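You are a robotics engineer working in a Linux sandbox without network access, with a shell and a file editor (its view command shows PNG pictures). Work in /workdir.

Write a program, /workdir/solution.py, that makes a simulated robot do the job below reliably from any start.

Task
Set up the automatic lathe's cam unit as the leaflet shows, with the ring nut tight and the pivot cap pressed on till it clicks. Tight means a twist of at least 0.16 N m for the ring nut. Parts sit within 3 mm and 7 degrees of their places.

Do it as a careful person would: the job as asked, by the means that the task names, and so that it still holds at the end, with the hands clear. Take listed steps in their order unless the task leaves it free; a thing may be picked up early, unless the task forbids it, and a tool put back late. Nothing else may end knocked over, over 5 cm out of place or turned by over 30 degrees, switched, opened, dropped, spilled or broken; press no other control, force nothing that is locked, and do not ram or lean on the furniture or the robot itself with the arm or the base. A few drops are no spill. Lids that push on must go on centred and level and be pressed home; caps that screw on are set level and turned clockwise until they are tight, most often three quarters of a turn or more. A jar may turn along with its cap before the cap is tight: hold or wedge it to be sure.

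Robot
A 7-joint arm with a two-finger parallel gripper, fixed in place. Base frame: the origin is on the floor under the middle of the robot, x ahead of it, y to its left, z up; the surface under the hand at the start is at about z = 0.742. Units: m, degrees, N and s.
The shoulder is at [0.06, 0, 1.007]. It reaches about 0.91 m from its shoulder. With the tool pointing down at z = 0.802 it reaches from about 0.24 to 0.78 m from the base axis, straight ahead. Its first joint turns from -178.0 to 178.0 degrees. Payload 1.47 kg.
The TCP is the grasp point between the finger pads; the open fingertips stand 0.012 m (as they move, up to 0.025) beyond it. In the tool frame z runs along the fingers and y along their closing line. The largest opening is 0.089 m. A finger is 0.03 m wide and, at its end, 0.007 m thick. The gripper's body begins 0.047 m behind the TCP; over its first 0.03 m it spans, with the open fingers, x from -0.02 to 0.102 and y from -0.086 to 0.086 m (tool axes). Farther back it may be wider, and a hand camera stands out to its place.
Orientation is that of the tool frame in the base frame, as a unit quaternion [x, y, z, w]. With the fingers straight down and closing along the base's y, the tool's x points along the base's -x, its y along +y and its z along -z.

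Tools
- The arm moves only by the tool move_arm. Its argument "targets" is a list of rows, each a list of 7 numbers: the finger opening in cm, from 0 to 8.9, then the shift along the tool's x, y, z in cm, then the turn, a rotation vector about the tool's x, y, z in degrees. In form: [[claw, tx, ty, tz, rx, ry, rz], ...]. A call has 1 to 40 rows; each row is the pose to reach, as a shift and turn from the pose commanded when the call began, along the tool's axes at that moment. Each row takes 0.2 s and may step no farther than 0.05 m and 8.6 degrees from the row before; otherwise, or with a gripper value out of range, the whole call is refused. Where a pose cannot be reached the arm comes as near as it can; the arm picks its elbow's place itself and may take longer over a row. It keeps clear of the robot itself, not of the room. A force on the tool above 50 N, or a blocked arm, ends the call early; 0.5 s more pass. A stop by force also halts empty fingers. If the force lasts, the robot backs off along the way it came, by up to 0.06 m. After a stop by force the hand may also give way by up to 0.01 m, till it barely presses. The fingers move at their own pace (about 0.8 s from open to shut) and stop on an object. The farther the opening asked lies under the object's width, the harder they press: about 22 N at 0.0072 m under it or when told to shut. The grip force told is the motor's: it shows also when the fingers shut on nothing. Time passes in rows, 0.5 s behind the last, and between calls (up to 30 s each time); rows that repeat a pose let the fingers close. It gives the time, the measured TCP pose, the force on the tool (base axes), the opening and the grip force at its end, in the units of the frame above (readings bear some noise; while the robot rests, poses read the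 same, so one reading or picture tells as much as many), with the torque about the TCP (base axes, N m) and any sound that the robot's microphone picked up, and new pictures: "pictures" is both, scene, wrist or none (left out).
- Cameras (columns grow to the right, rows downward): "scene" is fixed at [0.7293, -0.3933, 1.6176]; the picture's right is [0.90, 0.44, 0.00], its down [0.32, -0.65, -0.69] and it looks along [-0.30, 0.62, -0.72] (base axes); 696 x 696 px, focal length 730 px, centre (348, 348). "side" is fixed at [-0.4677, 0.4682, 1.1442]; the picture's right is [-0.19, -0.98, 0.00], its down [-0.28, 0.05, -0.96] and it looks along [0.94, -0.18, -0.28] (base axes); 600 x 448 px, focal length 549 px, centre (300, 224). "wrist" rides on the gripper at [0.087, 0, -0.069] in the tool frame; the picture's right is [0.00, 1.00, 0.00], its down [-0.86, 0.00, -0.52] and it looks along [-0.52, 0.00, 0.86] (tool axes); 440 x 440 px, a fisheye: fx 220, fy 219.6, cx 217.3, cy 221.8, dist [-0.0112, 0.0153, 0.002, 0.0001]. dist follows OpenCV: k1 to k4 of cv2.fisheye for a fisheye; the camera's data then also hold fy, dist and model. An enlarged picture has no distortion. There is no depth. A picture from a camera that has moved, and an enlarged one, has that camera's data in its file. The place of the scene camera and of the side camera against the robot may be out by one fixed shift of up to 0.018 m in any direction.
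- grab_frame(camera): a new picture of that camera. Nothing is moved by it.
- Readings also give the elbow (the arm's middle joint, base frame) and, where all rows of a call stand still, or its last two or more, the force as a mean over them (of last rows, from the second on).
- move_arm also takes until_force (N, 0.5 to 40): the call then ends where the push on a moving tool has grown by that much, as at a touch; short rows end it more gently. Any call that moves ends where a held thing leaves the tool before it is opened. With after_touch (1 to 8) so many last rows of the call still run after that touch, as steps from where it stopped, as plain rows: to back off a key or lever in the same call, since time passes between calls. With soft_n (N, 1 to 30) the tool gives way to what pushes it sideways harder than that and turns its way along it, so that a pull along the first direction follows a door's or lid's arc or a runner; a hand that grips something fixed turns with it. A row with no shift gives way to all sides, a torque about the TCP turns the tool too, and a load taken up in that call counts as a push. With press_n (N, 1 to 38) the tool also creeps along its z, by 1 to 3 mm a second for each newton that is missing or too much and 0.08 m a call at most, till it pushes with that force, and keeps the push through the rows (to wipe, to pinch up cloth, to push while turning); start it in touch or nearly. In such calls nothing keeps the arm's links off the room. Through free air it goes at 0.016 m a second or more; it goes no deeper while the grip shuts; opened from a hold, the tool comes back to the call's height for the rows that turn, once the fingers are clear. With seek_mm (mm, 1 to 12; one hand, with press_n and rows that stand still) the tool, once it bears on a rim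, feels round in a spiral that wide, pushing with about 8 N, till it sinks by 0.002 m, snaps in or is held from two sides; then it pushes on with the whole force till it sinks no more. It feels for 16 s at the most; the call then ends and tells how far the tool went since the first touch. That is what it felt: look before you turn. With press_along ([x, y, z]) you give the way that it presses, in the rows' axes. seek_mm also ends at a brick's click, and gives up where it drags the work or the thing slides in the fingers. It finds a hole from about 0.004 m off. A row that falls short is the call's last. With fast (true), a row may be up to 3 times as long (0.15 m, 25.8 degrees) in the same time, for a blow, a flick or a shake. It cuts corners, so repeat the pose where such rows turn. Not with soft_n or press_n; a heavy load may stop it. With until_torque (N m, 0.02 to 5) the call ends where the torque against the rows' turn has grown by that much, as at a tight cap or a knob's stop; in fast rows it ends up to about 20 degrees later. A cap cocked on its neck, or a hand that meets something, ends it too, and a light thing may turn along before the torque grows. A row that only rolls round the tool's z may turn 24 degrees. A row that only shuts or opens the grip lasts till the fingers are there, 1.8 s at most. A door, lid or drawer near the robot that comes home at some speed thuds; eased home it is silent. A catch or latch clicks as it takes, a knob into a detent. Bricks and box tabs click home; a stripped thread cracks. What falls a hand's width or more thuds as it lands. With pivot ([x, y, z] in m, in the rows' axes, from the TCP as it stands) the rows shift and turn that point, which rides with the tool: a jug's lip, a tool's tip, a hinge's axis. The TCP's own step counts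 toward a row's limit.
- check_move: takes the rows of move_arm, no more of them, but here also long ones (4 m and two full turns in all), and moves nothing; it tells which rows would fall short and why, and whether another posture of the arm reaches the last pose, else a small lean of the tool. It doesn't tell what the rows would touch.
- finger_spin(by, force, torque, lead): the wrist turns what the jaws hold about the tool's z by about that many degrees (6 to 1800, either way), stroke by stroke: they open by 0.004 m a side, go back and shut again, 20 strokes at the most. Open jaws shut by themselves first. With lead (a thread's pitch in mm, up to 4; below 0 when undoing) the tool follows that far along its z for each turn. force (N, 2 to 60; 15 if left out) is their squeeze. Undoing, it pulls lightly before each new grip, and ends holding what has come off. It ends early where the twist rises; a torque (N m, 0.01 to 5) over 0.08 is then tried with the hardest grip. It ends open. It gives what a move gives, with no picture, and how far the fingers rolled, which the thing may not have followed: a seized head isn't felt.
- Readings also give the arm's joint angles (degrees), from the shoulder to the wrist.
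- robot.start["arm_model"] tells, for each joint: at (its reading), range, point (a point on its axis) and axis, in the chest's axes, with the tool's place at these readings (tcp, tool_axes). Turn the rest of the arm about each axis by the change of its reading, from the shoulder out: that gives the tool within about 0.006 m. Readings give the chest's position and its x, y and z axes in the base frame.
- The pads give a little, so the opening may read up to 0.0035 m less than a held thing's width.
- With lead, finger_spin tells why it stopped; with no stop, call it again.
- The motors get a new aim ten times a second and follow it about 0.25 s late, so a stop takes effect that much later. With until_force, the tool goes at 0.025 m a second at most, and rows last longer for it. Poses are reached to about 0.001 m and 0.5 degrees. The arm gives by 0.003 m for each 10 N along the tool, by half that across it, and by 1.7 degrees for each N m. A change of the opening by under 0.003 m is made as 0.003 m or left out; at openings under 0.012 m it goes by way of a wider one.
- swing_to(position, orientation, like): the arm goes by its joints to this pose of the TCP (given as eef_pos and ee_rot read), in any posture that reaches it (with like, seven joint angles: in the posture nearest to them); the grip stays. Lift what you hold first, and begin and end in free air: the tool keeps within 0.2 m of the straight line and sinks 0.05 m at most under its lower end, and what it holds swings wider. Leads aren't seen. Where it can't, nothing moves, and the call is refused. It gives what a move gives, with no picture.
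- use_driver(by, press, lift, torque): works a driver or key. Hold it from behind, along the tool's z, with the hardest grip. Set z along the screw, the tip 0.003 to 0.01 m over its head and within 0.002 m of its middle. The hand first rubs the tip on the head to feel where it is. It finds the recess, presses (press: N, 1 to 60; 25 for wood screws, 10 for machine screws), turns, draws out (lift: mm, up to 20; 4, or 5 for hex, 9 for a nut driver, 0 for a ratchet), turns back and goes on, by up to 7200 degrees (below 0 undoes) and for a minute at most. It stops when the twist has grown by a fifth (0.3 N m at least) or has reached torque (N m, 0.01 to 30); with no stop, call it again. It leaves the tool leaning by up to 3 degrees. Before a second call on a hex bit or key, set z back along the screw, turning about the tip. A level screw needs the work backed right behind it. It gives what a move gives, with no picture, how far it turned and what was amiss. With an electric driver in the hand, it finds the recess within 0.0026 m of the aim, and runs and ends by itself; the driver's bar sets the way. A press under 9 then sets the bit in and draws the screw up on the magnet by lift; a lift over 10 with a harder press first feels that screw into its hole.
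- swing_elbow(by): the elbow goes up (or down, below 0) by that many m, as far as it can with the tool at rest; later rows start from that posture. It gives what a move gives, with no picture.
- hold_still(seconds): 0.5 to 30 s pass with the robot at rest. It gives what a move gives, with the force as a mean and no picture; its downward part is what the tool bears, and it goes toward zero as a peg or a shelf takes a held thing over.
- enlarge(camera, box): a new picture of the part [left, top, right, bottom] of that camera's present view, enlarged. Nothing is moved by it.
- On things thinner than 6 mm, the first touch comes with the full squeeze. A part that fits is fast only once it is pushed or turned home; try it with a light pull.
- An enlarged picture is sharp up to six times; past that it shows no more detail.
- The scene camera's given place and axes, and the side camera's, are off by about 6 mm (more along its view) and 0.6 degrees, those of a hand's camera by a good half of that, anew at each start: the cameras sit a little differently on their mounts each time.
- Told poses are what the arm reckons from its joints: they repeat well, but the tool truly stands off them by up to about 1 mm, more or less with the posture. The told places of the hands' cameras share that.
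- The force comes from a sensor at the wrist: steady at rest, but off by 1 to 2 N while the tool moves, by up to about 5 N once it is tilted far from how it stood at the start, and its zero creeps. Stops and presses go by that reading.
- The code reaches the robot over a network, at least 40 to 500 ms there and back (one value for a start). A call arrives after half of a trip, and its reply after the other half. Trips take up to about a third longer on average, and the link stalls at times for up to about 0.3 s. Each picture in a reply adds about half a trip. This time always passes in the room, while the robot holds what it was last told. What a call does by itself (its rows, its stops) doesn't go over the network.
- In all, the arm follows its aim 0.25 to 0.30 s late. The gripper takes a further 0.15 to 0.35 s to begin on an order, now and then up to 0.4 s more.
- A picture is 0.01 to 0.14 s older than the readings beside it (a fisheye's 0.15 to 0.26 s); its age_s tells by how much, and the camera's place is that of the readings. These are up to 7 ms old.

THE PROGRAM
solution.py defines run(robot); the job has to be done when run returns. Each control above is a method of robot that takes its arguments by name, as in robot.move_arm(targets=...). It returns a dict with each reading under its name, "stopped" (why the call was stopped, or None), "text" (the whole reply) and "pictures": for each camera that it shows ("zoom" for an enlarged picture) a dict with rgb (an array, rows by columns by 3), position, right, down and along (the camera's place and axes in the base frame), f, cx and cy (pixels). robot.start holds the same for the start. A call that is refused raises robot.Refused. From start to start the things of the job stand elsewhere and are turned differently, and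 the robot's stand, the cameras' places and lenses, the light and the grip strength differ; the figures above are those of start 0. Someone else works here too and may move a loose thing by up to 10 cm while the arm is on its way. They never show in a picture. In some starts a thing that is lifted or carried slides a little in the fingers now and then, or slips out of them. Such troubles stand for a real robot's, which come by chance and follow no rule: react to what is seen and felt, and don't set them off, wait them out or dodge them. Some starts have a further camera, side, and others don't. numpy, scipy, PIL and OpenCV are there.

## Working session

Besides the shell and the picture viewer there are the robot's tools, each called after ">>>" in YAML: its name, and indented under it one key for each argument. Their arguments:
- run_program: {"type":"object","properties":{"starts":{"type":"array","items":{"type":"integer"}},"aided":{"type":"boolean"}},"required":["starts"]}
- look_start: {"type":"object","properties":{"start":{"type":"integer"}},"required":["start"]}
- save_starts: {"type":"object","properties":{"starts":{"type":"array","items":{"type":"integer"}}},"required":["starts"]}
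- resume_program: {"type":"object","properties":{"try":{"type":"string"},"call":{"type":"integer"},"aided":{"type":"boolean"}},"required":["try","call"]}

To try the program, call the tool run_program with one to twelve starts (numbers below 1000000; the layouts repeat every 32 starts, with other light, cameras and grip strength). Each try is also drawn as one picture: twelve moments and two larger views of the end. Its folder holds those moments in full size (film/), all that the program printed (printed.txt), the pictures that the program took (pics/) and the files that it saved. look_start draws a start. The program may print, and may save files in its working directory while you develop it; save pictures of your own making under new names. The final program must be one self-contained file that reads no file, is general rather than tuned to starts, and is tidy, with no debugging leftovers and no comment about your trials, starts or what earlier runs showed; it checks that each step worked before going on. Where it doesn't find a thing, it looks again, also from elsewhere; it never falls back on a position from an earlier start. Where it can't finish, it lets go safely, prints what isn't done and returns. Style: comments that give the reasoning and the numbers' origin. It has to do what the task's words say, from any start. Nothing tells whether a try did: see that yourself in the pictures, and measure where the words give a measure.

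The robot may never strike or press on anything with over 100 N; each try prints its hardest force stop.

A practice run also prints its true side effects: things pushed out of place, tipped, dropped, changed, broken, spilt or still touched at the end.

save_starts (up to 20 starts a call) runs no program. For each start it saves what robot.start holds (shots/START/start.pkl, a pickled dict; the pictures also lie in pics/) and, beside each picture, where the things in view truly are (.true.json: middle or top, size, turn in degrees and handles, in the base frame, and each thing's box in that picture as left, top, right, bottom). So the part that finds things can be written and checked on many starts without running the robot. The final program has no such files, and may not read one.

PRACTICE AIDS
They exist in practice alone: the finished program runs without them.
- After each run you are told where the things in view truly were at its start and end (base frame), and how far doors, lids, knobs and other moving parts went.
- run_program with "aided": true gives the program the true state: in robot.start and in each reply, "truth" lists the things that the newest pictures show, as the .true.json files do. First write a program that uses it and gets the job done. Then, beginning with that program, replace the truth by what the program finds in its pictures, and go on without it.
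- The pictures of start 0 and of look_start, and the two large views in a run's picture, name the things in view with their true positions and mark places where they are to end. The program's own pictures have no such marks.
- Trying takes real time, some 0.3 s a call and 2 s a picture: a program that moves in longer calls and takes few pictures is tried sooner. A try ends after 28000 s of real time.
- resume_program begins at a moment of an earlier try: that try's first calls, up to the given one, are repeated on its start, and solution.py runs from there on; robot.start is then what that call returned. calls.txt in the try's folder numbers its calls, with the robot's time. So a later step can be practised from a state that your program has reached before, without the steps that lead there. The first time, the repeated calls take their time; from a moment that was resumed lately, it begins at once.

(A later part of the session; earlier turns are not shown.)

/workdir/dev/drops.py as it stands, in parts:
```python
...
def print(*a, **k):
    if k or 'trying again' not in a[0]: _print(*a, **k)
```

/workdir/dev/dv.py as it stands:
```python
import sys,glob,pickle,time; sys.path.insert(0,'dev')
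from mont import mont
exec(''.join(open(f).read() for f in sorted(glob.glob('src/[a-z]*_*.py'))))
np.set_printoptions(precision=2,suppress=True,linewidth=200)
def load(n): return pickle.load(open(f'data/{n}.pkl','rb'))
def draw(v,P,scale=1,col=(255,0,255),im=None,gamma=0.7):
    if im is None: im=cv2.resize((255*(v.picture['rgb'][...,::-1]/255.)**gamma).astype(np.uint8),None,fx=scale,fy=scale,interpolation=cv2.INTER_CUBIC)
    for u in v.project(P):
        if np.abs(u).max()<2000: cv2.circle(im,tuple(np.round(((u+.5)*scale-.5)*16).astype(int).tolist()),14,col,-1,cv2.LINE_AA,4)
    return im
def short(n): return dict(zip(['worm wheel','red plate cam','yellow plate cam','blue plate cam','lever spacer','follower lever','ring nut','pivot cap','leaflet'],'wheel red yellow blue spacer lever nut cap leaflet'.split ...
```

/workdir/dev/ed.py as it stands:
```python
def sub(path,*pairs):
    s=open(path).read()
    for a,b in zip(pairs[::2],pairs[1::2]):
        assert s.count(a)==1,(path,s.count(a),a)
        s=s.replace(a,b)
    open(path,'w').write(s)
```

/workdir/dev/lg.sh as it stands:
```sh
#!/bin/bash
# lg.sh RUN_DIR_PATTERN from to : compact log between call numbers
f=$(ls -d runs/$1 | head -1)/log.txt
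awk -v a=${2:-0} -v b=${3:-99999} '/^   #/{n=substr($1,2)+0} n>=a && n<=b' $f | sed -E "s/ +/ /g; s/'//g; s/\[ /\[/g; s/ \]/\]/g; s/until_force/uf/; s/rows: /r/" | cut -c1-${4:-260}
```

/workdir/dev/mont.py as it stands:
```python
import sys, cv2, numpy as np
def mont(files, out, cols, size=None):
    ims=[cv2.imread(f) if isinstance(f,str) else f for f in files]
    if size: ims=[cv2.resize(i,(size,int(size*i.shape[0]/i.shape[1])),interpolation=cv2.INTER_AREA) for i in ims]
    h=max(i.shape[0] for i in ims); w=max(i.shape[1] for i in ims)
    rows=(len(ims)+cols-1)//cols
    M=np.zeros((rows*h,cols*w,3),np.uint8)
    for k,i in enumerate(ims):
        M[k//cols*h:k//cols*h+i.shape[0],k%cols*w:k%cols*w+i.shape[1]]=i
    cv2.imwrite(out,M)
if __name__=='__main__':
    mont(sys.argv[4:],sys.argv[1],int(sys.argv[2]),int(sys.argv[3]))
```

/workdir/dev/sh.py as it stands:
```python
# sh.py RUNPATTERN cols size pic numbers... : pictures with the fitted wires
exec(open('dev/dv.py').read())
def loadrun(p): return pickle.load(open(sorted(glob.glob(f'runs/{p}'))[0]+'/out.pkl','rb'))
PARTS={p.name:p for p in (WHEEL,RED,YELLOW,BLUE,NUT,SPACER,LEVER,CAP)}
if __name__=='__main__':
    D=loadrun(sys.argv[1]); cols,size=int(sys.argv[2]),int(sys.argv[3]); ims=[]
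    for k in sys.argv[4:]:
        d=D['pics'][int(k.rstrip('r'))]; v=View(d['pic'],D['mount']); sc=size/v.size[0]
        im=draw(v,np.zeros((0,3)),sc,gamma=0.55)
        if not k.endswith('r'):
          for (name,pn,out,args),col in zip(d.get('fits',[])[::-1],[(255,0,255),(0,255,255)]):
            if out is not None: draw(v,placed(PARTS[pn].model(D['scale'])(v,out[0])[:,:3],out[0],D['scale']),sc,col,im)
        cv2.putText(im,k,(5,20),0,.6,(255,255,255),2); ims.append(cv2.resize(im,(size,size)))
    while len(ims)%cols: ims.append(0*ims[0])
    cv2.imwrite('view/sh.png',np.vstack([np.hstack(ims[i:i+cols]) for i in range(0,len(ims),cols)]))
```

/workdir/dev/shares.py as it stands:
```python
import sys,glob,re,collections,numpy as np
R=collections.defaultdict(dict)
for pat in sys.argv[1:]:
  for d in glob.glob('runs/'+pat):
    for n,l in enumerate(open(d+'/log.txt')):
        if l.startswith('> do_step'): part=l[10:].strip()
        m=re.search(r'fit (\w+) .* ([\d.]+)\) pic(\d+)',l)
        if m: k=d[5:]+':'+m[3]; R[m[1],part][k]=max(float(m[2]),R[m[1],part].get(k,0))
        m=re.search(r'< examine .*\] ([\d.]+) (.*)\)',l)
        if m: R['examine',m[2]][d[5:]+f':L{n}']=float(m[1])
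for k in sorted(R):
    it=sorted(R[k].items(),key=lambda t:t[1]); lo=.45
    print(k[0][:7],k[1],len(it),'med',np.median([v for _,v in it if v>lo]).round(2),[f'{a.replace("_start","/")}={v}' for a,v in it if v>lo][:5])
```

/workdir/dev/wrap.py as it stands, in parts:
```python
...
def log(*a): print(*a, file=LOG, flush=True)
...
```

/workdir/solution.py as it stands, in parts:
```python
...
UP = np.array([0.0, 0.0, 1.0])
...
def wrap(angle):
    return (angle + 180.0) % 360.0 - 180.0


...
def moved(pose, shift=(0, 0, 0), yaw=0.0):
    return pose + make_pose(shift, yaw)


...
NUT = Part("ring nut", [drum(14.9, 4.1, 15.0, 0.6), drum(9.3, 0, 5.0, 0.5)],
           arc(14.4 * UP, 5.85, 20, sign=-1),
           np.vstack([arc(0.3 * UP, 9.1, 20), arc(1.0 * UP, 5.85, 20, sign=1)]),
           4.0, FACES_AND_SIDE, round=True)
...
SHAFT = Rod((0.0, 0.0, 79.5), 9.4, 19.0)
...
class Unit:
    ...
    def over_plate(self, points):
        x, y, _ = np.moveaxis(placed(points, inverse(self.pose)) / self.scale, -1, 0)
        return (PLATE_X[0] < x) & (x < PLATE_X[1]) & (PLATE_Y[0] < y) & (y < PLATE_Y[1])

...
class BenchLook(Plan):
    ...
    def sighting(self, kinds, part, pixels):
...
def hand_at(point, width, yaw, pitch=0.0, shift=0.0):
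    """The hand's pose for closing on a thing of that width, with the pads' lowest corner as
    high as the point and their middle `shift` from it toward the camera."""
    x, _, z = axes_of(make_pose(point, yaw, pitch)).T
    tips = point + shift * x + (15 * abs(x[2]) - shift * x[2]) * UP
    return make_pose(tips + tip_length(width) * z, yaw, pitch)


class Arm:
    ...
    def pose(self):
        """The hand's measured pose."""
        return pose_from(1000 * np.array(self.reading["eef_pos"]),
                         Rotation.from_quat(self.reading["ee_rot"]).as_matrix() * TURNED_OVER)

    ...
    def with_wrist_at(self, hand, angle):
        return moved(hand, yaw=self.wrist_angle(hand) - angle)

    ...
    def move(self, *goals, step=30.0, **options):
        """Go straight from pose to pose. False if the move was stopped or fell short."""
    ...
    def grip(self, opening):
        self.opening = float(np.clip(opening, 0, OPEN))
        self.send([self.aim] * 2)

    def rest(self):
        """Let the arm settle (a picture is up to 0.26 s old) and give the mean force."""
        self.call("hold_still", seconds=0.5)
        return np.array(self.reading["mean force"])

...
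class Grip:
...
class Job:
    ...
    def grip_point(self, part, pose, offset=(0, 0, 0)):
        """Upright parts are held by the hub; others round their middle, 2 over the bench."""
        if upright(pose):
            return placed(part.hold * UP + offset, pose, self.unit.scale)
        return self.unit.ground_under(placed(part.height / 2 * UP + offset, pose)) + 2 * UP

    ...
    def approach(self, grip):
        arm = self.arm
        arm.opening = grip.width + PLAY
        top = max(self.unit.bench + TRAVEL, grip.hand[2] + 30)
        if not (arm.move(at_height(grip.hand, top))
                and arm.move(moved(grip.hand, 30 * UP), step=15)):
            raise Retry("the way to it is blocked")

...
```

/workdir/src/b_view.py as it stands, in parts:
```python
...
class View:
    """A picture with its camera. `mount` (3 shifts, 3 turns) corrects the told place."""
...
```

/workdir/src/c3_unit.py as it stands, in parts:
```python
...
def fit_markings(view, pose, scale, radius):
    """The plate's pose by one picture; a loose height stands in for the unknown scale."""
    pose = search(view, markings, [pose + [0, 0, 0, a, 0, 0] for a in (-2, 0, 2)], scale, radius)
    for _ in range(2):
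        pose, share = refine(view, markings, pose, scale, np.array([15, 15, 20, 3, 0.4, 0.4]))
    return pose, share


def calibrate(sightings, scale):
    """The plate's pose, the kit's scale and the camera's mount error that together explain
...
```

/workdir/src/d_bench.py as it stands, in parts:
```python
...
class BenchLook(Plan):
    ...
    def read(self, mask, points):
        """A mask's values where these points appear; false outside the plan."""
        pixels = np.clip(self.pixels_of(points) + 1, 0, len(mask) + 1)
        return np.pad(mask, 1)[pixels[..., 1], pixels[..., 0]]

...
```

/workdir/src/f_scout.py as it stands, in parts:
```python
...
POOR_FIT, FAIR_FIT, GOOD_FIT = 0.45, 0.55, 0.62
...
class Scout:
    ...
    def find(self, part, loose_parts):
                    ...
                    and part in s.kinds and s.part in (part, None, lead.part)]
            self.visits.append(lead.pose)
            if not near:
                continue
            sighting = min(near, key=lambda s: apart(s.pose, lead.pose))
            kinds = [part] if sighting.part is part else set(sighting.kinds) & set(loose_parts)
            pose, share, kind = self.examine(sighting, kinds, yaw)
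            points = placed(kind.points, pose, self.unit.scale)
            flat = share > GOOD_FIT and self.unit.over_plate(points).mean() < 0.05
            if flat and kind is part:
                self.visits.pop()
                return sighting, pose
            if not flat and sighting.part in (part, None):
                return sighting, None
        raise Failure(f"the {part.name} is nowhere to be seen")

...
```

```bash
cd /workdir && python dev/shares.py '022*' '023*' | cut -c1-200; grep -h -E '< examine' runs/02[23]_start{7,9,11,36,38,45}/log.txt | sed -E 's/ +/ /g' | awk '{n=NF; for(i=1;i<=NF;i++) if ($i ~ /\]$/) s=$(i+1); if (s<0.72) print}' | cut -c1-120
```

```text
between blue cam 44 med 0.94 ['023/36:54=0.86', '022/11:77=0.87', '022/9:73=0.87', '022/11:75=0.88', '022/11:85=0.88']
between follower lever 127 med 0.86 ['023/36:145=0.62', '022/9:139=0.64', '023/36:110=0.66', '023/36:126=0.68', '022/9:177=0.7']
between lever spacer 48 med 0.95 ['023/45:178=0.69', '022/11:125=0.79', '022/10:295=0.85', '023/38:110=0.85', '022/7:137=0.88']
between pivot cap 30 med 0.96 ['023/36:194=0.79', '023/36:195=0.82', '023/38:191=0.83', '023/38:192=0.84', '023/45:251=0.89']
between red cam 42 med 0.96 ['022/11:42=0.67', '022/11:41=0.68', '022/11:43=0.84', '023/36:22=0.84', '022/11:28=0.85']
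between ring nut 40 med 0.96 ['023/36:85=0.75', '022/9:102=0.76', '023/36:73=0.81', '022/9:79=0.82', '023/38:94=0.82']
between worm wheel 45 med 0.84 ['023/36:13=0.74', '022/10:14=0.78', '023/38:16=0.78', '022/11:13=0.79', '022/10:22=0.8']
between yellow cam 39 med 0.97 ['023/36:48=0.83', '023/36:49=0.87', '023/36:36=0.89', '023/36:35=0.91', '022/11:69=0.92']
examine blue cam 23 med 0.93 ['022/9:L471=0.82', '022/9:L533=0.83', '023/36:L372=0.86', '023/36:L473=0.86', '022/11:L609=0.87']
examine follower lever 122 med 0.91 ['022/10:L3024=0.53', '023/36:L1398=0.59', '023/36:L1326=0.6', '023/36:L1362=0.6', '022/10:L2203=0.61']
examine lever spacer 28 med 0.95 ['023/45:L1025=0.67', '022/10:L1605=0.69', '022/7:L1203=0.78', '022/9:L953=0.78', '023/36:L763=0.84']
examine pivot cap 19 med 0.99 ['022/9:L263=0.5', '022/7:L277=0.51', '022/9:L1540=0.94', '023/45:L1856=0.96', '022/7:L1693=0.97']
examine red cam 33 med 0.65 ['022/10:L859=0.46', '022/10:L265=0.47', '022/10:L1049=0.48', '022/10:L362=0.49', '022/10:L231=0.5']
examine ring nut 32 med 0.95 ['023/10:L510=0.54', '023/10:L544=0.57', '023/36:L589=0.76', '022/9:L736=0.79', '022/11:L664=0.8']
examine worm wheel 18 med 0.78 ['023/10:L152=0.73', '022/11:L46=0.74', '022/7:L158=0.75', '022/10:L108=0.75', '022/11:L109=0.76']
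examine yellow cam 18 med 0.94 ['023/36:L210=0.86', '022/11:L489=0.87', '022/11:L407=0.89', '023/36:L315=0.9', '022/11:L445=0.92']
on_rod blue cam 21 med 0.94 ['022/9:75=0.91', '023/36:69=0.93', '022/7:104=0.94', '022/11:87=0.94', '023/38:90=0.94']
on_rod follower lever 62 med 0.84 ['023/36:147=0.71', '023/36:178=0.71', '022/9:179=0.78', '022/11:161=0.81', '022/7:202=0.82']
on_rod lever spacer 23 med 0.76 ['022/9:123=0.67', '023/36:106=0.75', '022/7:154=0.76', '022/10:297=0.76', '022/11:127=0.78']
on_rod pivot cap 4 med 1.0 ['022/9:197=0.97', '022/7:219=1.0', '023/45:265=1.0', '023/36:196=1.0']
on_rod red cam 22 med 0.96 ['022/7:54=0.93', '022/9:50=0.95', '023/36:27=0.95', '023/36:28=0.95', '022/11:44=0.97']
on_rod ring nut 20 med 0.92 ['023/10:94=0.48', '022/11:99=0.49', '022/11:112=0.9', '023/36:87=0.91', '023/38:105=0.93']
on_rod worm wheel 23 med 0.77 ['022/10:25=0.75', '022/9:28=0.76', '023/36:19=0.76', '023/36:18=0.77', '023/10:29=0.77']
on_rod yellow cam 20 med 0.96 ['023/36:51=0.91', '022/7:72=0.95', '022/9:58=0.95', '022/9:59=0.95', '023/45:58=0.98']
< examine ([414.88 503.93 743.19 261.89 -0. 90. ] 0.51 pivot cap)
< examine ([419.44 465.21 749.72 91.71 -0.01 180. ] 0.38 yellow cam)
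< examine ([426.5 526.98 749.59 270.17 0. 89.99] 0.36 ring nut)
< examine ([373.5 519.86 732.24 317.77 0.02 -0. ] 0.43 worm wheel)
< examine ([369.82 360.68 741.02 97.54 -0. 89.99] 0.50 pivot cap)
< examine ([374.48 372.23 732.24 324.87 -0. -0.01] 0.33 red cam)
< examine ([454.98 315.04 747.1 340.78 -0. 90. ] 0.44 ring nut)
< examine ([455.88 265.93 732.24 285.19 0. -0. ] 0.37 follower lever)
< examine ([378.73 469.32 763.82 196.67 0.01 180. ] 0.29 red cam)
< examine ([374.41 480.28 748.34 -11. 0.02 -0.07] 0.65 red cam)
< examine ([420.49 344.84 736.16 340.21 -0.01 0.02] 0.30 blue cam)
< examine ([391.74 295.69 751.43 217.98 -0. 180. ] 0.62 follower lever)
< examine ([600.77 277.65 736.16 38.11 0. 0.02] 0.70 follower lever)
< examine ([425.55 237.83 746.01 12.97 -0.01 -89.98] 0.61 follower lever)
< examine ([352.5 307.83 746.01 26.67 -0.01 -89.99] 0.60 follower lever)
< examine ([411.16 239.93 746.01 13.73 -0.01 -89.99] 0.60 follower lever)
< examine ([343.41 315.72 746.01 27.57 -0.01 -90. ] 0.59 follower lever)
< examine ([402.89 246.9 746.01 14.68 -0.02 -89.99] 0.65 follower lever)
< examine ([649.91 127. 741.62 244.77 -0. 89.99] 0.36 lever spacer)
< examine ([578.9 88.66 747.03 179.71 -0.01 180. ] 0.69 follower lever)
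< examine ([361.32 431.97 747.41 43.64 -0. 90. ] 0.38 lever spacer)
< examine ([414.45 376.86 737.66 -1.71 0.01 0.01] 0.67 lever spacer)
```

```bash
cd /workdir && grep -n -B7 -E '< examine.*(0.36|0.38|0.67) lever spacer' runs/023_start45/log.txt runs/023_start38/log.txt | grep -E 'look|examine' | cut -c1-200;  grep -n -B7 -E '< examine.*(0.59|0.70) follower' runs/023_start36/log.txt | grep -E 'look|examine' | cut -c1-200
```

```text
runs/023_start45/log.txt-104-< look pivot cap[ 253. -144.], ?[-12. -67.], red cam[-161.  -82.], follower lever[  79. -122.] pic20
runs/023_start45/log.txt:108:< examine ([361.32 431.97 747.41  43.64  -0.    90.  ] 0.38 lever spacer)
runs/023_start45/log.txt-1022-< look pivot cap[ 253. -144.], lever spacer[ 58. -79.], follower lever[  82. -122.] pic159
runs/023_start45/log.txt:1026:< examine ([414.45 376.86 737.66  -1.71   0.01   0.01] 0.67 lever spacer)
runs/023_start38/log.txt-497-< look blue cam[-164. -132.], ?[-20. -61.], ?[239. -88.], ?[ 193. -108.] pic63
runs/023_start38/log.txt:501:< examine ([649.91 127.   741.62 244.77  -0.    89.99] 0.36 lever spacer)
1062-< look follower lever[ 275. -109.], follower lever[187.  16.] pic129
1066:< examine ([600.77 277.65 736.16  38.11   0.     0.02] 0.70 follower lever)
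1395-< look pivot cap[-146. -179.], follower lever[ -23. -144.] pic166
1399:< examine ([343.41 315.72 746.01  27.57  -0.01 -90.  ] 0.59 follower lever)
```

```bash
cd /workdir && python dev/sh.py 023_start36 3 400 130r 167r 145r 130 167 145
```

```text
(no output)
```

View /workdir/view/sh.png

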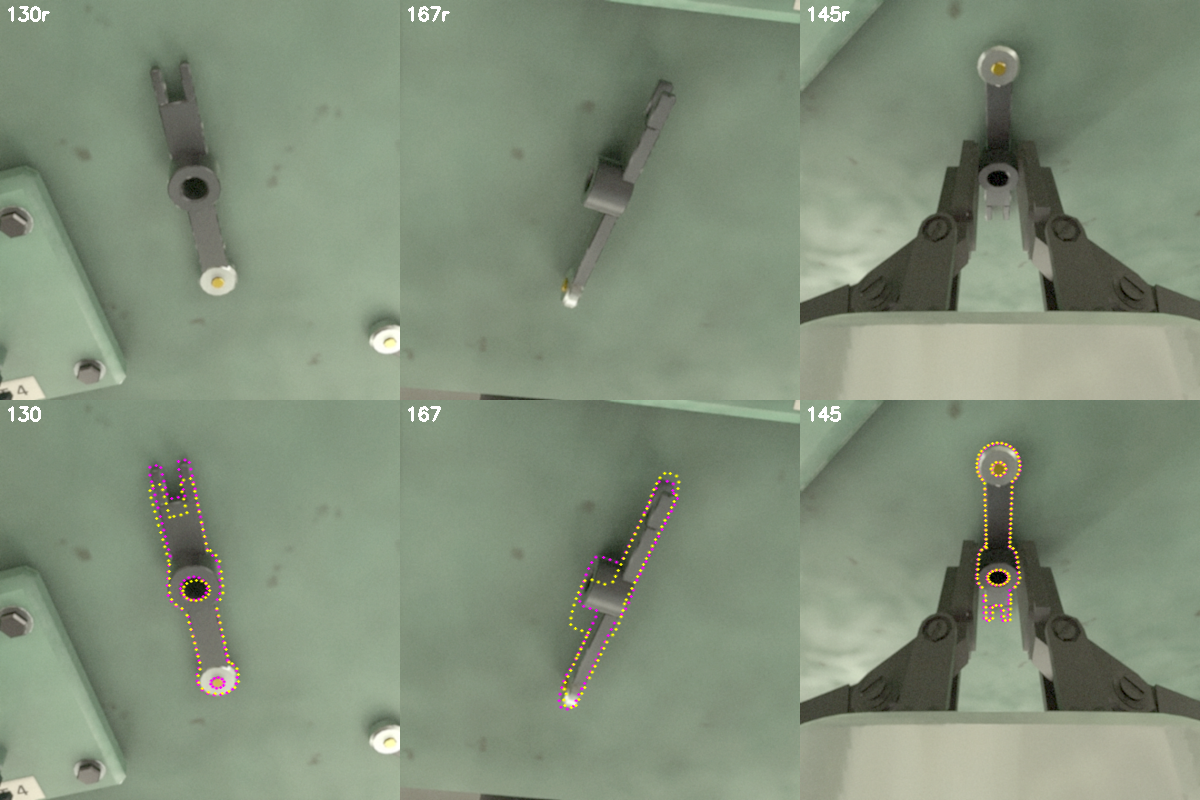

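```bash
cd /workdir && ls shots | tr '\n' ' '; echo; ls runs | tr '\n' ' '; cat dev/onrod.py dev/dv.py; du -sh runs
```

```text
0 1 10 11 12 13 14 15 2 3 32 33 34 35 36 37 38 39 4 40 41 42 43 44 45 46 47 5 6 7 8 9 
002_start0 003_start1 004_start0 004_start1 005_start1 006_start4 006_start5 007_start4 007_start5 007_start9 008_start0 008_start10 008_start11 008_start12 008_start13 008_start14 008_start15 008_start2 008_start3 008_start6 008_start7 008_start8 009_start4 010_start4 011_start4 012_start4 013_start0 013_start10 013_start5 013_start9 014_start0 014_start1 014_start2 014_start3 014_start6 014_start7 015_start1 015_start11 015_start12 015_start13 015_start14 015_start15 015_start3 015_start8 017_start0 017_start11 017_start13 017_start2 017_start4 017_start5 017_start7 017_start9 018_start0 018_start2 019_start1 019_start12 019_start13 019_start14 019_start3 019_start8 020_start0 020_start2 020_start4 020_start5 021_start0 021_start10 021_start5 021_start6 021_start7 021_start9 022_start10 022_start11 022_start7 022_start9 023_start10 023_start36 023_start38 023_start45 exec(open('dev/sh.py').read().split("if __name__")[0])
import re,collections
R=collections.defaultdict(list)
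for pat in sys.argv[1:]:
  for d in sorted(glob.glob(f'runs/{pat}')):
    D=pickle.load(open(d+'/out.pkl','rb')); u=Unit(D['unit'],D['scale'])
    for k,txt in enumerate(open(d+'/log.txt').read().split('> do_step')[1:]):
        m=re.findall(r'fit on_rod .* pic(\d+)\n< pose_on_rod \[',txt)
        if not m: break
        v=View(D['pics'][int(m[-1])]['pic'],D['mount'])
        def ev(part,rod):
            seat=u.seat(rod)
            def behind(points):
                ahead, aside, up = ((points - seat[:3]) @ turn(heading(v.eye - seat[:3]) * UP)).T
                return (ahead < 0) & (np.abs(aside) < rod.radius + 1) | (up < 2) & (part.round)
            p,s=best_fit(refine(v,part.model(u.scale,behind),moved(seat,z*UP),u.scale,SEATED) for z in (0,5,8,11))
            if part is CAP: c=v.sample(v.project(seat[None, None, :3] + 10 * UP))[0, 0]; print(round(c[0]/c[2],2),end=' ')
            return s,p[2]-seat[2],apart(p,seat)
        R[STEPS[k][0].name,'+'].append(ev(*STEPS[k])); u.add(*STEPS[k])
        if k<9: R[STEPS[k+1][0].name,'-'].append(ev(*STEPS[k+1]))
for k in sorted(R): a=np.array(R[k]); print(k,len(a),'share',np.percentile(a[:,0],[0,50,100]),'dz',np.percentile(a[:,1],[0,50,100]),'dxy',a[:,2].max().round(2))
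import sys,glob,pickle,time; sys.path.insert(0,'dev')
from mont import mont
exec(''.join(open(f).read() for f in sorted(glob.glob('src/[a-z]*_*.py'))))
np.set_printoptions(precision=2,suppress=True,linewidth=200)
def load(n): return pickle.load(open(f'data/{n}.pkl','rb'))
def draw(v,P,scale=1,col=(255,0,255),im=None,gamma=0.7):
    if im is None: im=cv2.resize((255*(v.picture['rgb'][...,::-1]/255.)**gamma).astype(np.uint8),None,fx=scale,fy=scale,interpolation=cv2.INTER_CUBIC)
    for u in v.project(P):
        if np.abs(u).max()<2000: cv2.circle(im,tuple(np.round(((u+.5)*scale-.5)*16).astype(int).tolist()),14,col,-1,cv2.LINE_AA,4)
    return im
def short(n): return dict(zip(['worm wheel','red plate cam','yellow plate cam','blue plate cam','lever spacer','follower lever','ring nut','pivot cap','leaflet'],'wheel red yellow blue spacer lever nut cap leaflet'.split()))[n]
6.6G	runs
```

```bash
cd /workdir && df -h . | tail -1; cat > dev/blur.py <<'EOF'
exec(open('dev/dv.py').read())
import os
def sharp(rgb):
    g=rgb.astype(np.float32).mean(2)
    # the shell's upper edge
    reg=g[350:395,170:270]; d=np.abs(np.diff(reg,axis=0)); k=d.argmax(0); r=[]
    for c,kk in enumerate(k):
        if 4<kk<39: r.append((d[kk,c]+max(d[kk-1,c],d[kk+1,c]))/max(abs(reg[kk+4,c]-reg[kk-3,c]),1))
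    return np.median(r)
R=[]
for n in sorted(map(int,os.listdir('shots'))):
    p=pickle.load(open(f'shots/{n}/start.pkl','rb'))['pictures']['wrist']
    R.append((round(float(sharp(p['rgb'])),2),n,round(float(View(p).grain),2),int(np.median(p['rgb'][385:420,150:290]))))
print(sorted(R))
EOF
python dev/blur.py
```

```text
/dev/vda        252G  9.1G   73G  12% /
[(0.65, 4, 0.75, 203), (0.65, 41, 0.72, 144), (0.68, 36, 0.89, 189), (0.7, 14, 0.62, 184), (0.76, 32, 1.19, 221), (0.79, 42, 0.93, 153), (0.81, 11, 0.82, 104), (0.81, 40, 0.63, 181), (0.81, 43, 1.12, 205), (0.84, 9, 1.0, 197), (0.85, 3, 1.12, 193), (0.87, 7, 0.75, 225), (0.88, 39, 0.93, 191), (0.9, 1, 0.72, 188), (0.91, 10, 0.58, 140), (0.92, 2, 0.78, 215), (0.93, 12, 1.1, 192), (0.95, 34, 0.88, 202), (0.95, 38, 0.93, 179), (0.98, 0, 1.02, 178), (0.98, 13, 0.74, 194), (0.98, 46, 1.01, 211), (0.99, 35, 0.92, 210), (1.01, 5, 0.64, 158), (1.01, 15, 0.73, 161), (1.02, 47, 0.88, 159), (1.05, 6, 0.65, 156), (1.06, 33, 1.21, 167), (1.07, 45, 0.72, 182), (1.16, 37, 0.76, 210), (1.45, 8, 0.75, 255), (nan, 44, 0.75, 214)]
numpy/_core/fromnumeric.py:3860: RuntimeWarning: Mean of empty slice.
  return _methods._mean(a, axis=axis, dtype=dtype,
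numpy/_core/_methods.py:144: RuntimeWarning: invalid value encountered in scalar divide
  ret = ret.dtype.type(ret / rcount)
```

```bash
cd /workdir && python - <<'EOF'
exec(open('dev/ed.py').read())
sub('src/f_scout.py','''            flat = share > GOOD_FIT and self.unit.over_plate(points).mean() < 0.05
''','''            flat = (share > (POOR_FIT if sighting.part is kind else GOOD_FIT)
                    and self.unit.over_plate(points).mean() < 0.05)
''')
EOF
cat > dev/nut.py <<'EOF'

# ======== nut experiment: turn it on and then back by small steps, reading the torque
_run0 = _run
def _run(robot):
    _run0(robot)
    job, arm, unit = G['job'], G['arm'], G['unit']
    seat = moved(unit.seat(SHAFT), -NUT.height * unit.scale * UP); width = 2 * NUT.span * unit.scale
    hand = arm.with_wrist_at(hand_at(job.grip_point(NUT, seat), width, 0), -70)
    job.approach(Grip(hand, width, 0)); arm.move(hand, step=3, until_force=5); arm.grip(0); arm.rest()
    t0, y0 = arm.reading['ft_torque'][2], arm.pose[3]
    for sign, n in ((-1, 30), (1, 60)):
        out = []
        for _ in range(n):
            arm.move(moved(arm.aim, yaw=1.0 * sign)); t = arm.reading['ft_torque'][2] - t0
            out.append(f'{wrap(arm.pose[3] - y0):.1f}:{t:.2f}')
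            if sign < 0 and abs(t) > 0.3: break
        log('NUT', *out)
        if sign < 0: print(*out)
        else: print(*out[:24])
EOF
cat src/*.py dev/wrap.py dev/nut.py > solution.py; grep finge runs/023_start36/log.txt | grep -v -E 'fit|Retry' | cut -c1-330 | tail -3
```

```text
   #379 t713.9 finge {'by': 720, 'force': 15, 'torque': 0.25, 'lead': 1.5} [454.7 400.  850.9] F [-0.11  0.46 -0.95] T [-0.07 -0.01 -0.01] gap 44.7/0 q3,7 -14,104 {'fingers rolled': 720.0, 'strokes': 5}
   #381 t768.8 finge {'by': 720, 'force': 15, 'torque': 0.25, 'lead': 1.5} [454.6 399.3 848.9] F [-0.24  0.36 -1.08] T [-0.05  0.01 -0.02] gap 44.7/0 q3,7 -14,105 {'fingers rolled': 720.0, 'strokes': 5}
   #383 t795.6 finge {'by': 720, 'force': 15, 'torque': 0.25, 'lead': 1.5} [454.3 399.3 846.7] F [ 0.09  0.23 -1.23] T [-0.04  0.01 -0.01] gap 44.7/0 q3,7 2,35 {'stopped': 'the twist at the wrist rose to the torque asked for', 'fingers rolled': 159.0, 'strokes': 3}
```

>>> run_program:
  starts: [41,44]
  aided: true

```text
start 41: the program ran to its end; ended at 789 s after 419 calls; force stops 0; side effects: cu nut is still touched; picture: runs/024_start41/film.png
truly, at the start (base frame, m): worm wheel middle [0.219, 0.5, 0.741], turned -108.0 degrees; red plate cam middle [0.144, 0.44, 0.74], turned 155.0 degrees; yellow plate cam middle [0.346, 0.565, 0.74], turned -115.0 degrees; blue plate cam middle [0.47, 0.506, 0.74], turned -169.0 degrees; lever spacer middle [0.64, 0.356, 0.741], turned 48.0 degrees; follower lever middle [0.344, 0.363, 0.74], turned 110.0 degrees; follower lever middle [0.575, 0.146, 0.74], turned -65.0 degrees; follower lever middle [0.734, 0.131, 0.74], turned -73.0 degrees; ring nut middle [0.442, 0.203, 0.74], turned 53.0 degrees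; pivot cap middle [0.247, 0.307, 0.741], turned 159.0 degrees
truly, at the end (base frame, m): worm wheel middle [0.468, 0.358, 0.759], turned -50.0 degrees; red plate cam middle [0.466, 0.366, 0.775], turned -50.0 degrees; yellow plate cam middle [0.472, 0.361, 0.79], turned -50.0 degrees; blue plate cam middle [0.468, 0.359, 0.804], turned -50.0 degrees; lever spacer middle [0.477, 0.3, 0.759], turned -13.0 degrees; follower lever middle [0.473, 0.306, 0.79], turned -50.0 degrees; follower lever middle [0.473, 0.306, 0.775], turned -50.0 degrees; follower lever middle [0.473, 0.306, 0.804], turned -50.0 degrees; ring nut middle [0.468, 0.357, 0.82], turned 52.0 degrees; pivot cap middle [0.477, 0.3, 0.821], turned 138.0 degrees; leaflet middle [0.679, 0.524, 0.857], turned -46.0 degrees
All ten parts are seated, the ring nut is tight and the pivot cap has clicked.
-0.3:0.19 -1.3:0.18 -2.4:0.17 -3.5:0.14 -4.4:0.18 -5.4:0.19 -6.4:0.24 -7.1:0.28 -8.0:0.28 -9.1:0.29 -10.4:0.30 -11.0:0.30 -12.1:0.29 -13.0:0.33
-13.0:0.05 -12.2:-0.18 -11.2:-0.22 -10.4:-0.24 -9.1:-0.28 -8.4:-0.29 -7.4:-0.26 -6.4:-0.29 -5.2:-0.27 -4.3:-0.29 -3.3:-0.29 -2.3:-0.28 -1.1:-0.26 -0.4:-0.27 0.7:-0.23 1.7:-0.23 2.9:-0.23 3.8:-0.22 5.1:-0.21 6.0:-0.19 6.7:-0.18 8.0:-0.17 9.0:-0.16 9.8:-0.13

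start 44: the program ran to its end; ended at 753 s after 453 calls; force stops 0; side effects: cu nut is still touched; picture: runs/024_start44/film.png
truly, at the start (base frame, m): worm wheel middle [0.383, 0.573, 0.747], turned -4.0 degrees; red plate cam middle [0.285, 0.343, 0.746], turned -89.0 degrees; yellow plate cam middle [0.242, 0.679, 0.746], turned -31.0 degrees; blue plate cam middle [0.254, 0.44, 0.746], turned -7.0 degrees; lever spacer middle [0.463, 0.34, 0.747], turned -72.0 degrees; follower lever middle [0.484, 0.144, 0.746], turned 141.0 degrees; follower lever middle [0.53, 0.22, 0.746], turned 97.0 degrees; follower lever middle [0.39, 0.237, 0.746], turned 0.0 degrees; ring nut middle [0.053, 0.542, 0.746], turned 130.0 degrees; pivot cap middle [0.522, 0.339, 0.748], turned 101.0 degrees
truly, at the end (base frame, m): worm wheel middle [0.389, 0.468, 0.766], turned -49.0 degrees; red plate cam middle [0.387, 0.476, 0.782], turned -47.0 degrees; yellow plate cam middle [0.394, 0.472, 0.797], turned -47.0 degrees; blue plate cam middle [0.39, 0.47, 0.812], turned -47.0 degrees; lever spacer middle [0.402, 0.41, 0.766], turned -98.0 degrees; follower lever middle [0.396, 0.416, 0.812], turned -47.0 degrees; follower lever middle [0.397, 0.416, 0.797], turned -47.0 degrees; follower lever middle [0.397, 0.416, 0.782], turned -47.0 degrees; ring nut middle [0.389, 0.468, 0.828], turned 66.0 degrees; pivot cap middle [0.402, 0.41, 0.829], turned 116.0 degrees; leaflet middle [0.646, 0.614, 0.879], turned -49.0 degrees
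worm wheel: it is not in the fingers; trying again
blue cam: it is not in the fingers; trying again
All ten parts are seated, the ring nut is tight and the pivot cap has clicked.
-0.4:0.22 -1.4:0.21 -2.6:0.18 -3.8:0.18 -4.6:0.15 -5.7:0.15 -6.5:0.16 -7.5:0.22 -8.5:0.25 -9.5:0.29 -10.5:0.28 -11.6:0.29 -12.5:0.29 -13.5:0.32
-13.3:-0.15 -12.4:-0.24 -11.3:-0.26 -10.3:-0.30 -9.3:-0.28 -8.3:-0.30 -7.5:-0.29 -6.5:-0.31 -5.4:-0.28 -4.4:-0.30 -3.6:-0.27 -2.6:-0.27 -1.4:-0.25 -0.4:-0.26 0.8:-0.24 1.8:-0.23 2.7:-0.23 3.7:-0.20 4.8:-0.19 5.6:-0.18 7.0:-0.17 7.6:-0.16 8.9:-0.14 9.6:-0.13
```

```bash
cd /workdir && grep NUT runs/024_start41/log.txt | cut -c1-900; grep -n -E '> approach' runs/024_start41/log.txt | tail -1; dev/lg.sh 024_start41 338 348 200 | grep -v err;  grep finge runs/024_start4[14]/log.txt | grep -v -E 'fit|Retry' | cut -c1-330 | grep stopped
```

```text
NUT -0.3:0.19 -1.3:0.18 -2.4:0.17 -3.5:0.14 -4.4:0.18 -5.4:0.19 -6.4:0.24 -7.1:0.28 -8.0:0.28 -9.1:0.29 -10.4:0.30 -11.0:0.30 -12.1:0.29 -13.0:0.33
NUT -13.0:0.05 -12.2:-0.18 -11.2:-0.22 -10.4:-0.24 -9.1:-0.28 -8.4:-0.29 -7.4:-0.26 -6.4:-0.29 -5.2:-0.27 -4.3:-0.29 -3.3:-0.29 -2.3:-0.28 -1.1:-0.26 -0.4:-0.27 0.7:-0.23 1.7:-0.23 2.9:-0.23 3.8:-0.22 5.1:-0.21 6.0:-0.19 6.7:-0.18 8.0:-0.17 9.0:-0.16 9.8:-0.13 11.0:-0.14 11.9:-0.12 13.2:-0.12 14.0:-0.10 14.9:-0.10 15.9:-0.07 17.1:-0.07 18.1:-0.05 19.0:-0.05 20.1:-0.04 21.1:-0.02 22.0:-0.02 23.0:-0.02 24.1:-0.03 25.1:-0.02 26.1:-0.03 27.0:-0.02 28.0:-0.02 28.9:-0.03 30.1:-0.03 31.0:-0.03 32.1:-0.02 32.9:-0.03 34.1:-0.03 35.2:-0.04 36.3:-0.02 37.2:-0.03 38.1:-0.02 39.1:-0.03 40.1:-0.03 41.0:-0.03 42.0:-0.03 42.9:-0.03 44.1:-0.03 45.1:-0.02 46.1:-0.03
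634:> approach G([467.1 358.3 840.2 111.4   0.    0. ],29.9)
 #338 t714.7 hold_ {} [477.6 245.4 886.2] F [-0.12 -0.18 0.27] T [0.05 -0.02 0.01] gap 88.9/0 q3,7 -14,117 
 fit on_rod ([476.51 300.16 812.61 310.37 0.01 -0.01] 1.00) pic70
 fit on_rod ([476.53 300.13 816.77 310.77 -0. 0.01] 0.33) pic70
 fit on_rod ([476.52 300.14 819.3 311.56 -0.01 0.02] 0.29) pic70
 fit on_rod ([476.51 300.34 823.3 310.02 -0.03 -0.01] 0.48) pic70
< pose_on_rod [476.51 300.16 812.61 310.37 0.01 -0.01]
> approach G([467.1 358.3 840.2 111.4 0. 0.],29.9)
 #340 t719.5 move_ {r20} [469.2 331.7 886.4] F [0. -0.4 0.6] T [0.05 -0.01 0.01] gap 43.7/0 q3,7 2,-26 
 #341 t721.4 move_ {r6} [467.2 357.9 886.1] F [-0.4 -0.3 0.3] T [0.05 -0.07 0.01] gap 43.7/0 q3,7 9,-68 
 #342 t722.4 move_ {r2} [467.2 358.3 870.] F [-0.1 -0.3 0.2] T [0.04 -0.02 0.02] gap 43.7/0 q3,7 9,-67 
 #343 t725.0 move_ {uf: 5, r10} [466.9 358.3 840.1] F [-0.1 -0.3 0.4] T [0.05 -0.02 0.01] gap 43.7/0 q3,7 8,-67 
 #344 t726.7 move_ {r2} [466.9 358.3 840.4] F [-0.24 -0.29 0.42] T [0.04 -0.02 0.01] gap 29.6/28 q3,7 8,-67 
 #345 t727.8 hold_ {} [466.9 358.3 840.4] F [-0.3 -0.3 0.49] T [0.04 0. 0.01] gap 29.6/28 q3,7 8,-67 
 #346 t728.6 move_ {r1} [466.9 358.4 840.4] F [-0.1 -0.2 0.3] T [0.02 -0.03 0.2] gap 29.6/28 q3,7 8,-66 
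 #347 t729.4 move_ {r1} [466.9 358.5 840.4] F [-0.2 -0.2 0.2] T [0.03 -0.04 0.19] gap 29.6/28 q3,7 8,-65 
 #348 t730.2 move_ {r1} [466.9 358.5 840.4] F [0. -0.2 0.3] T [0.03 0. 0.18] gap 29.3/28 q3,7 8,-64 
runs/024_start41/log.txt:   #180 t464.1 finge {'by': 720, 'force': 15, 'torque': 0.25, 'lead': 1.5} [468.  358.2 839.8] F [-0.29 -0.12  0.24] T [ 0.01 -0.02  0.  ] gap 43.7/0 q3,7 -22,120 {'stopped': 'the twist at the wrist rose to the torque asked for', 'fingers rolled': 389.0, 'strokes': 4}
runs/024_start44/log.txt:   #213 t436.2 finge {'by': 720, 'force': 15, 'torque': 0.25, 'lead': 1.5} [389.1 468.  851.1] F [ 0.02 -0.13  0.45] T [ 0.02 -0.01  0.  ] gap 44.9/0 q3,7 -26,133 {'stopped': 'the twist at the wrist rose to the torque asked for', 'fingers rolled': 404.0, 'strokes': 4}
```

```bash
cd /workdir && cat > solution.py <<'EOF'
import numpy as np
from scipy.spatial.transform import Rotation as R
def run(robot):
    r0 = R.from_quat(robot.start['ee_rot'])
    for k in range(26):
        o = robot.move_arm(targets=[[0,0,0,0,0,0,1.5]]*1, pictures='wrist')
        t = {x['name']: x for x in o['truth']}
        if k == 0: print(t['ring nut'])
        print(f"{(r0.inv()*R.from_quat(o['ee_rot'])).as_rotvec(degrees=True)[2]:.1f} T{o['ft_torque'][2]:.2f} g{1000*o['finger_gap']:.1f}", [[v for a, v in t[n].items() if a in ('turn', 'yaw', 'turned')] for n in ('ring nut', 'blue plate cam') if n in t], [l for l in o['text'].splitlines() if 'heard' in l])
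EOF
```

```text
(no output)
```

>>> resume_program:
  try: "024_start41"
  call: 345
  aided: true

```text
start 41: the program ran to its end; ended at 751 s after 26 calls; force stops 0; side effects: cu nut is still touched; picture: runs/025_start41/film.png
truly, at the start (base frame, m): worm wheel middle [0.219, 0.5, 0.741], turned -108.0 degrees; red plate cam middle [0.144, 0.44, 0.74], turned 155.0 degrees; yellow plate cam middle [0.346, 0.565, 0.74], turned -115.0 degrees; blue plate cam middle [0.47, 0.506, 0.74], turned -169.0 degrees; lever spacer middle [0.64, 0.356, 0.741], turned 48.0 degrees; follower lever middle [0.344, 0.363, 0.74], turned 110.0 degrees; follower lever middle [0.575, 0.146, 0.74], turned -65.0 degrees; follower lever middle [0.734, 0.131, 0.74], turned -73.0 degrees; ring nut middle [0.442, 0.203, 0.74], turned 53.0 degrees; pivot cap middle [0.247, 0.307, 0.741], turned 159.0 degrees
truly, at the end (base frame, m): worm wheel middle [0.468, 0.358, 0.759], turned -50.0 degrees; red plate cam middle [0.466, 0.366, 0.775], turned -50.0 degrees; yellow plate cam middle [0.472, 0.361, 0.79], turned -50.0 degrees; blue plate cam middle [0.468, 0.359, 0.804], turned -50.0 degrees; lever spacer middle [0.477, 0.3, 0.759], turned -13.0 degrees; follower lever middle [0.473, 0.306, 0.79], turned -50.0 degrees; follower lever middle [0.473, 0.306, 0.775], turned -50.0 degrees; follower lever middle [0.473, 0.306, 0.804], turned -50.0 degrees; ring nut middle [0.468, 0.357, 0.82], turned -2.0 degrees; pivot cap middle [0.477, 0.3, 0.821], turned 138.0 degrees; leaflet middle [0.679, 0.524, 0.857], turned -46.0 degrees
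{'name': 'ring nut', 'centre': [0.468, 0.357, 0.82], 'size': [0.03, 0.03, 0.015], 'yaw': 2.0, 'tilt': 0, 'foot_top_z': [0.812, 0.827]}
0.9 T0.20 g29.6 [[2.0], [-50.0]] []
2.4 T0.19 g29.3 [[2.0], [-50.0]] []
3.8 T0.17 g29.3 [[2.0], [-50.0]] []
5.4 T0.23 g29.3 [[2.0], [-50.0]] []
6.6 T0.26 g29.3 [[2.0], [-50.0]] []
8.2 T0.31 g28.9 [[2.0], [-50.0]] []
9.6 T0.29 g28.9 [[0.0], [-50.0]] []
11.3 T0.29 g28.9 [[-1.0], [-50.0]] []
12.7 T0.33 g29.3 [[-2.0], [-50.0]] []
14.2 T0.36 g29.3 [[-2.0], [-50.0]] []
15.7 T0.39 g29.3 [[-2.0], [-50.0]] []
17.2 T0.39 g29.3 [[-2.0], [-50.0]] []
18.7 T0.32 g29.6 [[-2.0], [-50.0]] []
20.2 T0.31 g29.6 [[-2.0], [-50.0]] []
21.5 T0.29 g29.6 [[-2.0], [-50.0]] []
23.0 T0.25 g29.6 [[-2.0], [-50.0]] []
24.8 T0.23 g29.6 [[-2.0], [-50.0]] []
26.5 T0.21 g29.6 [[-2.0], [-50.0]] []
27.7 T0.20 g29.6 [[-2.0], [-50.0]] []
29.4 T0.17 g29.3 [[-2.0], [-50.0]] []
30.9 T0.13 g29.3 [[-2.0], [-50.0]] []
32.5 T0.16 g29.3 [[-2.0], [-50.0]] []
34.0 T0.19 g29.3 [[-2.0], [-50.0]] []
35.5 T0.22 g29.3 [[-2.0], [-50.0]] []
36.9 T0.27 g29.3 [[-2.0], [-50.0]] []
38.2 T0.29 g29.3 [[-2.0], [-50.0]] []
```

```bash
cd /workdir && for d in runs/0{08,14,15,18,19,20,21,22,23,24}_*; do [ -f $d/log.txt ] && echo "$(basename $d) $(grep -o -E 'gap [0-9.]+/[0-9]+' $d/log.txt | cut -d/ -f2 | awk '$1>10' | sort -n | uniq -c | sort -rn | head -1 | awk '{print $2}') $(grep -E 'finge.*stopped' $d/log.txt | sed -E "s/.*'stopped': //; s/the twist at the wrist rose to the torque asked for/OK/; s/'fingers rolled': //; s/'strokes': //" | tr '\n' ' ' | cut -c1-150)"; done | sort -k2 -n | awk '{print}' | cut -c1-120 | head -24
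```

```text
015_start13  
014_start2 18 'OK', 1.0, 2} 
014_start6 19 'OK', 603.0, 6} 
019_start13 21 'OK', 360.0, 4} 
014_start0 22 'OK', 622.0, 6} 
014_start7 22 'OK', 672.0, 6} 
015_start11 22 'OK', 482.0, 5} 
015_start14 22 'OK', 412.0, 5} 
015_start15 22 'OK', 602.0, 6} 
015_start3 22 
018_start0 22 'OK', 623.0, 6} 
020_start0 22 
021_start0 22 'OK', 645.0, 6} 
023_start36 22 'OK', 159.0, 3} 
018_start2 23 'OK', 686.0, 7} 
020_start2 23 'OK', 687.0, 6} 
021_start6 24 'OK', 603.0, 6} 
014_start3 25 
015_start12 27 'OK', 443.0, 5} 
015_start8 27 'OK', 512.0, 5} 
019_start12 27 
019_start8 27 'OK', 499.0, 5} 'OK', 337.0, 4} 'OK', 329.0, 4} 'OK', 362.0, 5} 'OK', 350.0, 5} 'the grip shut on nothing'
021_start10 27 
022_start10 27 
```

```bash
cd /workdir && cat > dev/cal.py <<'EOF'
exec(open('dev/dv.py').read())
for pat in sys.argv[1:]:
  for d in sorted(glob.glob('runs/'+pat)):
    D=pickle.load(open(d+'/out.pkl','rb'))
    z=[k for k,p in enumerate(D['pics'][:14]) if p['cam']=='zoom']; last=next(k for k in z if D['pics'][k+1]['cam']!='zoom' and k>=6)
    S=[];sh=[]
    for k in range(last-5,last+1):
        v=View(D['pics'][k]['pic']); p,s=fit_markings(v,D['unit'],D['scale'],25); sh.append(round(s,2)); S.append((v,p))
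    pose,scale,mount,miss=calibrate(S,D['scale'])
    print(d[5:],last,sh,'miss',round(miss,2),'scale',round(scale,3),mount.round(1))
EOF
python dev/cal.py '019*' '02[0234]*' 2>&1 | cut -c1-150
```

```text
019_start1 6 [1.0, 1.0, 1.0, 0.98, 1.0, 1.0] miss 0.04 scale 1.046 [-0.6  0.2  5.4  0.2  0.1  0. ]
019_start12 6 [1.0, 1.0, 1.0, 0.98, 1.0, 1.0] miss 0.04 scale 1.013 [-3.4 -2.4  0.7  0.3  0.3  0. ]
019_start13 6 [1.0, 1.0, 1.0, 1.0, 1.0, 1.0] miss 0.04 scale 1.01 [ 0.2 -1.  -0.5 -0.   0.1 -0.2]
019_start14 6 [1.0, 1.0, 1.0, 1.0, 1.0, 1.0] miss 0.11 scale 1.032 [ 2.7 -2.1 -3.7  0.3 -0.2 -0. ]
019_start3 6 [1.0, 0.96, 1.0, 0.92, 1.0, 1.0] miss 0.04 scale 1.051 [-0.5  0.8  4.1 -0.2 -0.2  0.2]
019_start8 6 [1.0, 0.98, 1.0, 0.92, 1.0, 1.0] miss 0.06 scale 1.015 [-1.8 -0.7 10.4 -0.2 -0.2  0.1]
020_start0 6 [1.0, 1.0, 1.0, 1.0, 1.0, 1.0] miss 0.06 scale 1.008 [ 1.7 -0.8 -3.5 -0.1 -0.3 -0.1]
020_start2 6 [1.0, 1.0, 1.0, 1.0, 1.0, 1.0] miss 0.05 scale 1.032 [ 2.  -1.5 -0.8 -0.  -0.4  0. ]
020_start4 6 [1.0, 1.0, 1.0, 0.98, 1.0, 1.0] miss 0.11 scale 1.022 [ 0.8 -2.7  3.5 -0.3 -0.4 -0.4]
020_start5 6 [1.0, 1.0, 1.0, 0.98, 1.0, 1.0] miss 0.05 scale 1.072 [ 1.  -1.4  0.6 -0.1 -0.6 -0.1]
022_start10 6 [1.0, 1.0, 1.0, 1.0, 1.0, 1.0] miss 0.04 scale 1.028 [ 1.9 -1.2  8.  -0.1  0.2  0.1]
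022_start11 6 [1.0, 1.0, 1.0, 0.96, 1.0, 1.0] miss 0.04 scale 1.032 [ 2.5  3.   3.6 -0.1 -0.1 -0.1]
022_start7 6 [1.0, 1.0, 1.0, 1.0, 1.0, 1.0] miss 0.05 scale 1.051 [ 0.1 -1.3 -0.5  0.1 -0.   0.1]
022_start9 6 [1.0, 1.0, 1.0, 1.0, 1.0, 1.0] miss 0.06 scale 1.0 [-0.3 -1.1  1.6  0.1  0.3 -0. ]
023_start10 6 [1.0, 1.0, 1.0, 1.0, 1.0, 1.0] miss 0.05 scale 1.027 [ 2.  -1.1  8.2 -0.   0.2  0.1]
023_start36 6 [1.0, 1.0, 1.0, 0.98, 1.0, 1.0] miss 0.12 scale 1.018 [-2.5 -0.   2.7  0.1 -0.2 -0. ]
023_start38 6 [1.0, 1.0, 1.0, 1.0, 1.0, 1.0] miss 0.04 scale 1.007 [-0.2 -3.7  2.1  0.2 -0.2 -0.2]
023_start45 6 [1.0, 1.0, 1.0, 0.97, 1.0, 1.0] miss 0.06 scale 1.012 [-0.2 -1.2  5.7 -0.1 -0.1  0.4]
024_start41 6 [1.0, 1.0, 1.0, 0.96, 1.0, 1.0] miss 0.14 scale 1.004 [-4.1  3.2  0.1 -0.3 -0.1 -0.4]
024_start44 6 [1.0, 1.0, 1.0, 0.98, 1.0, 1.0] miss 0.05 scale 1.013 [-0.3  2.3 -2.9  0.  -0.  -0. ]
```

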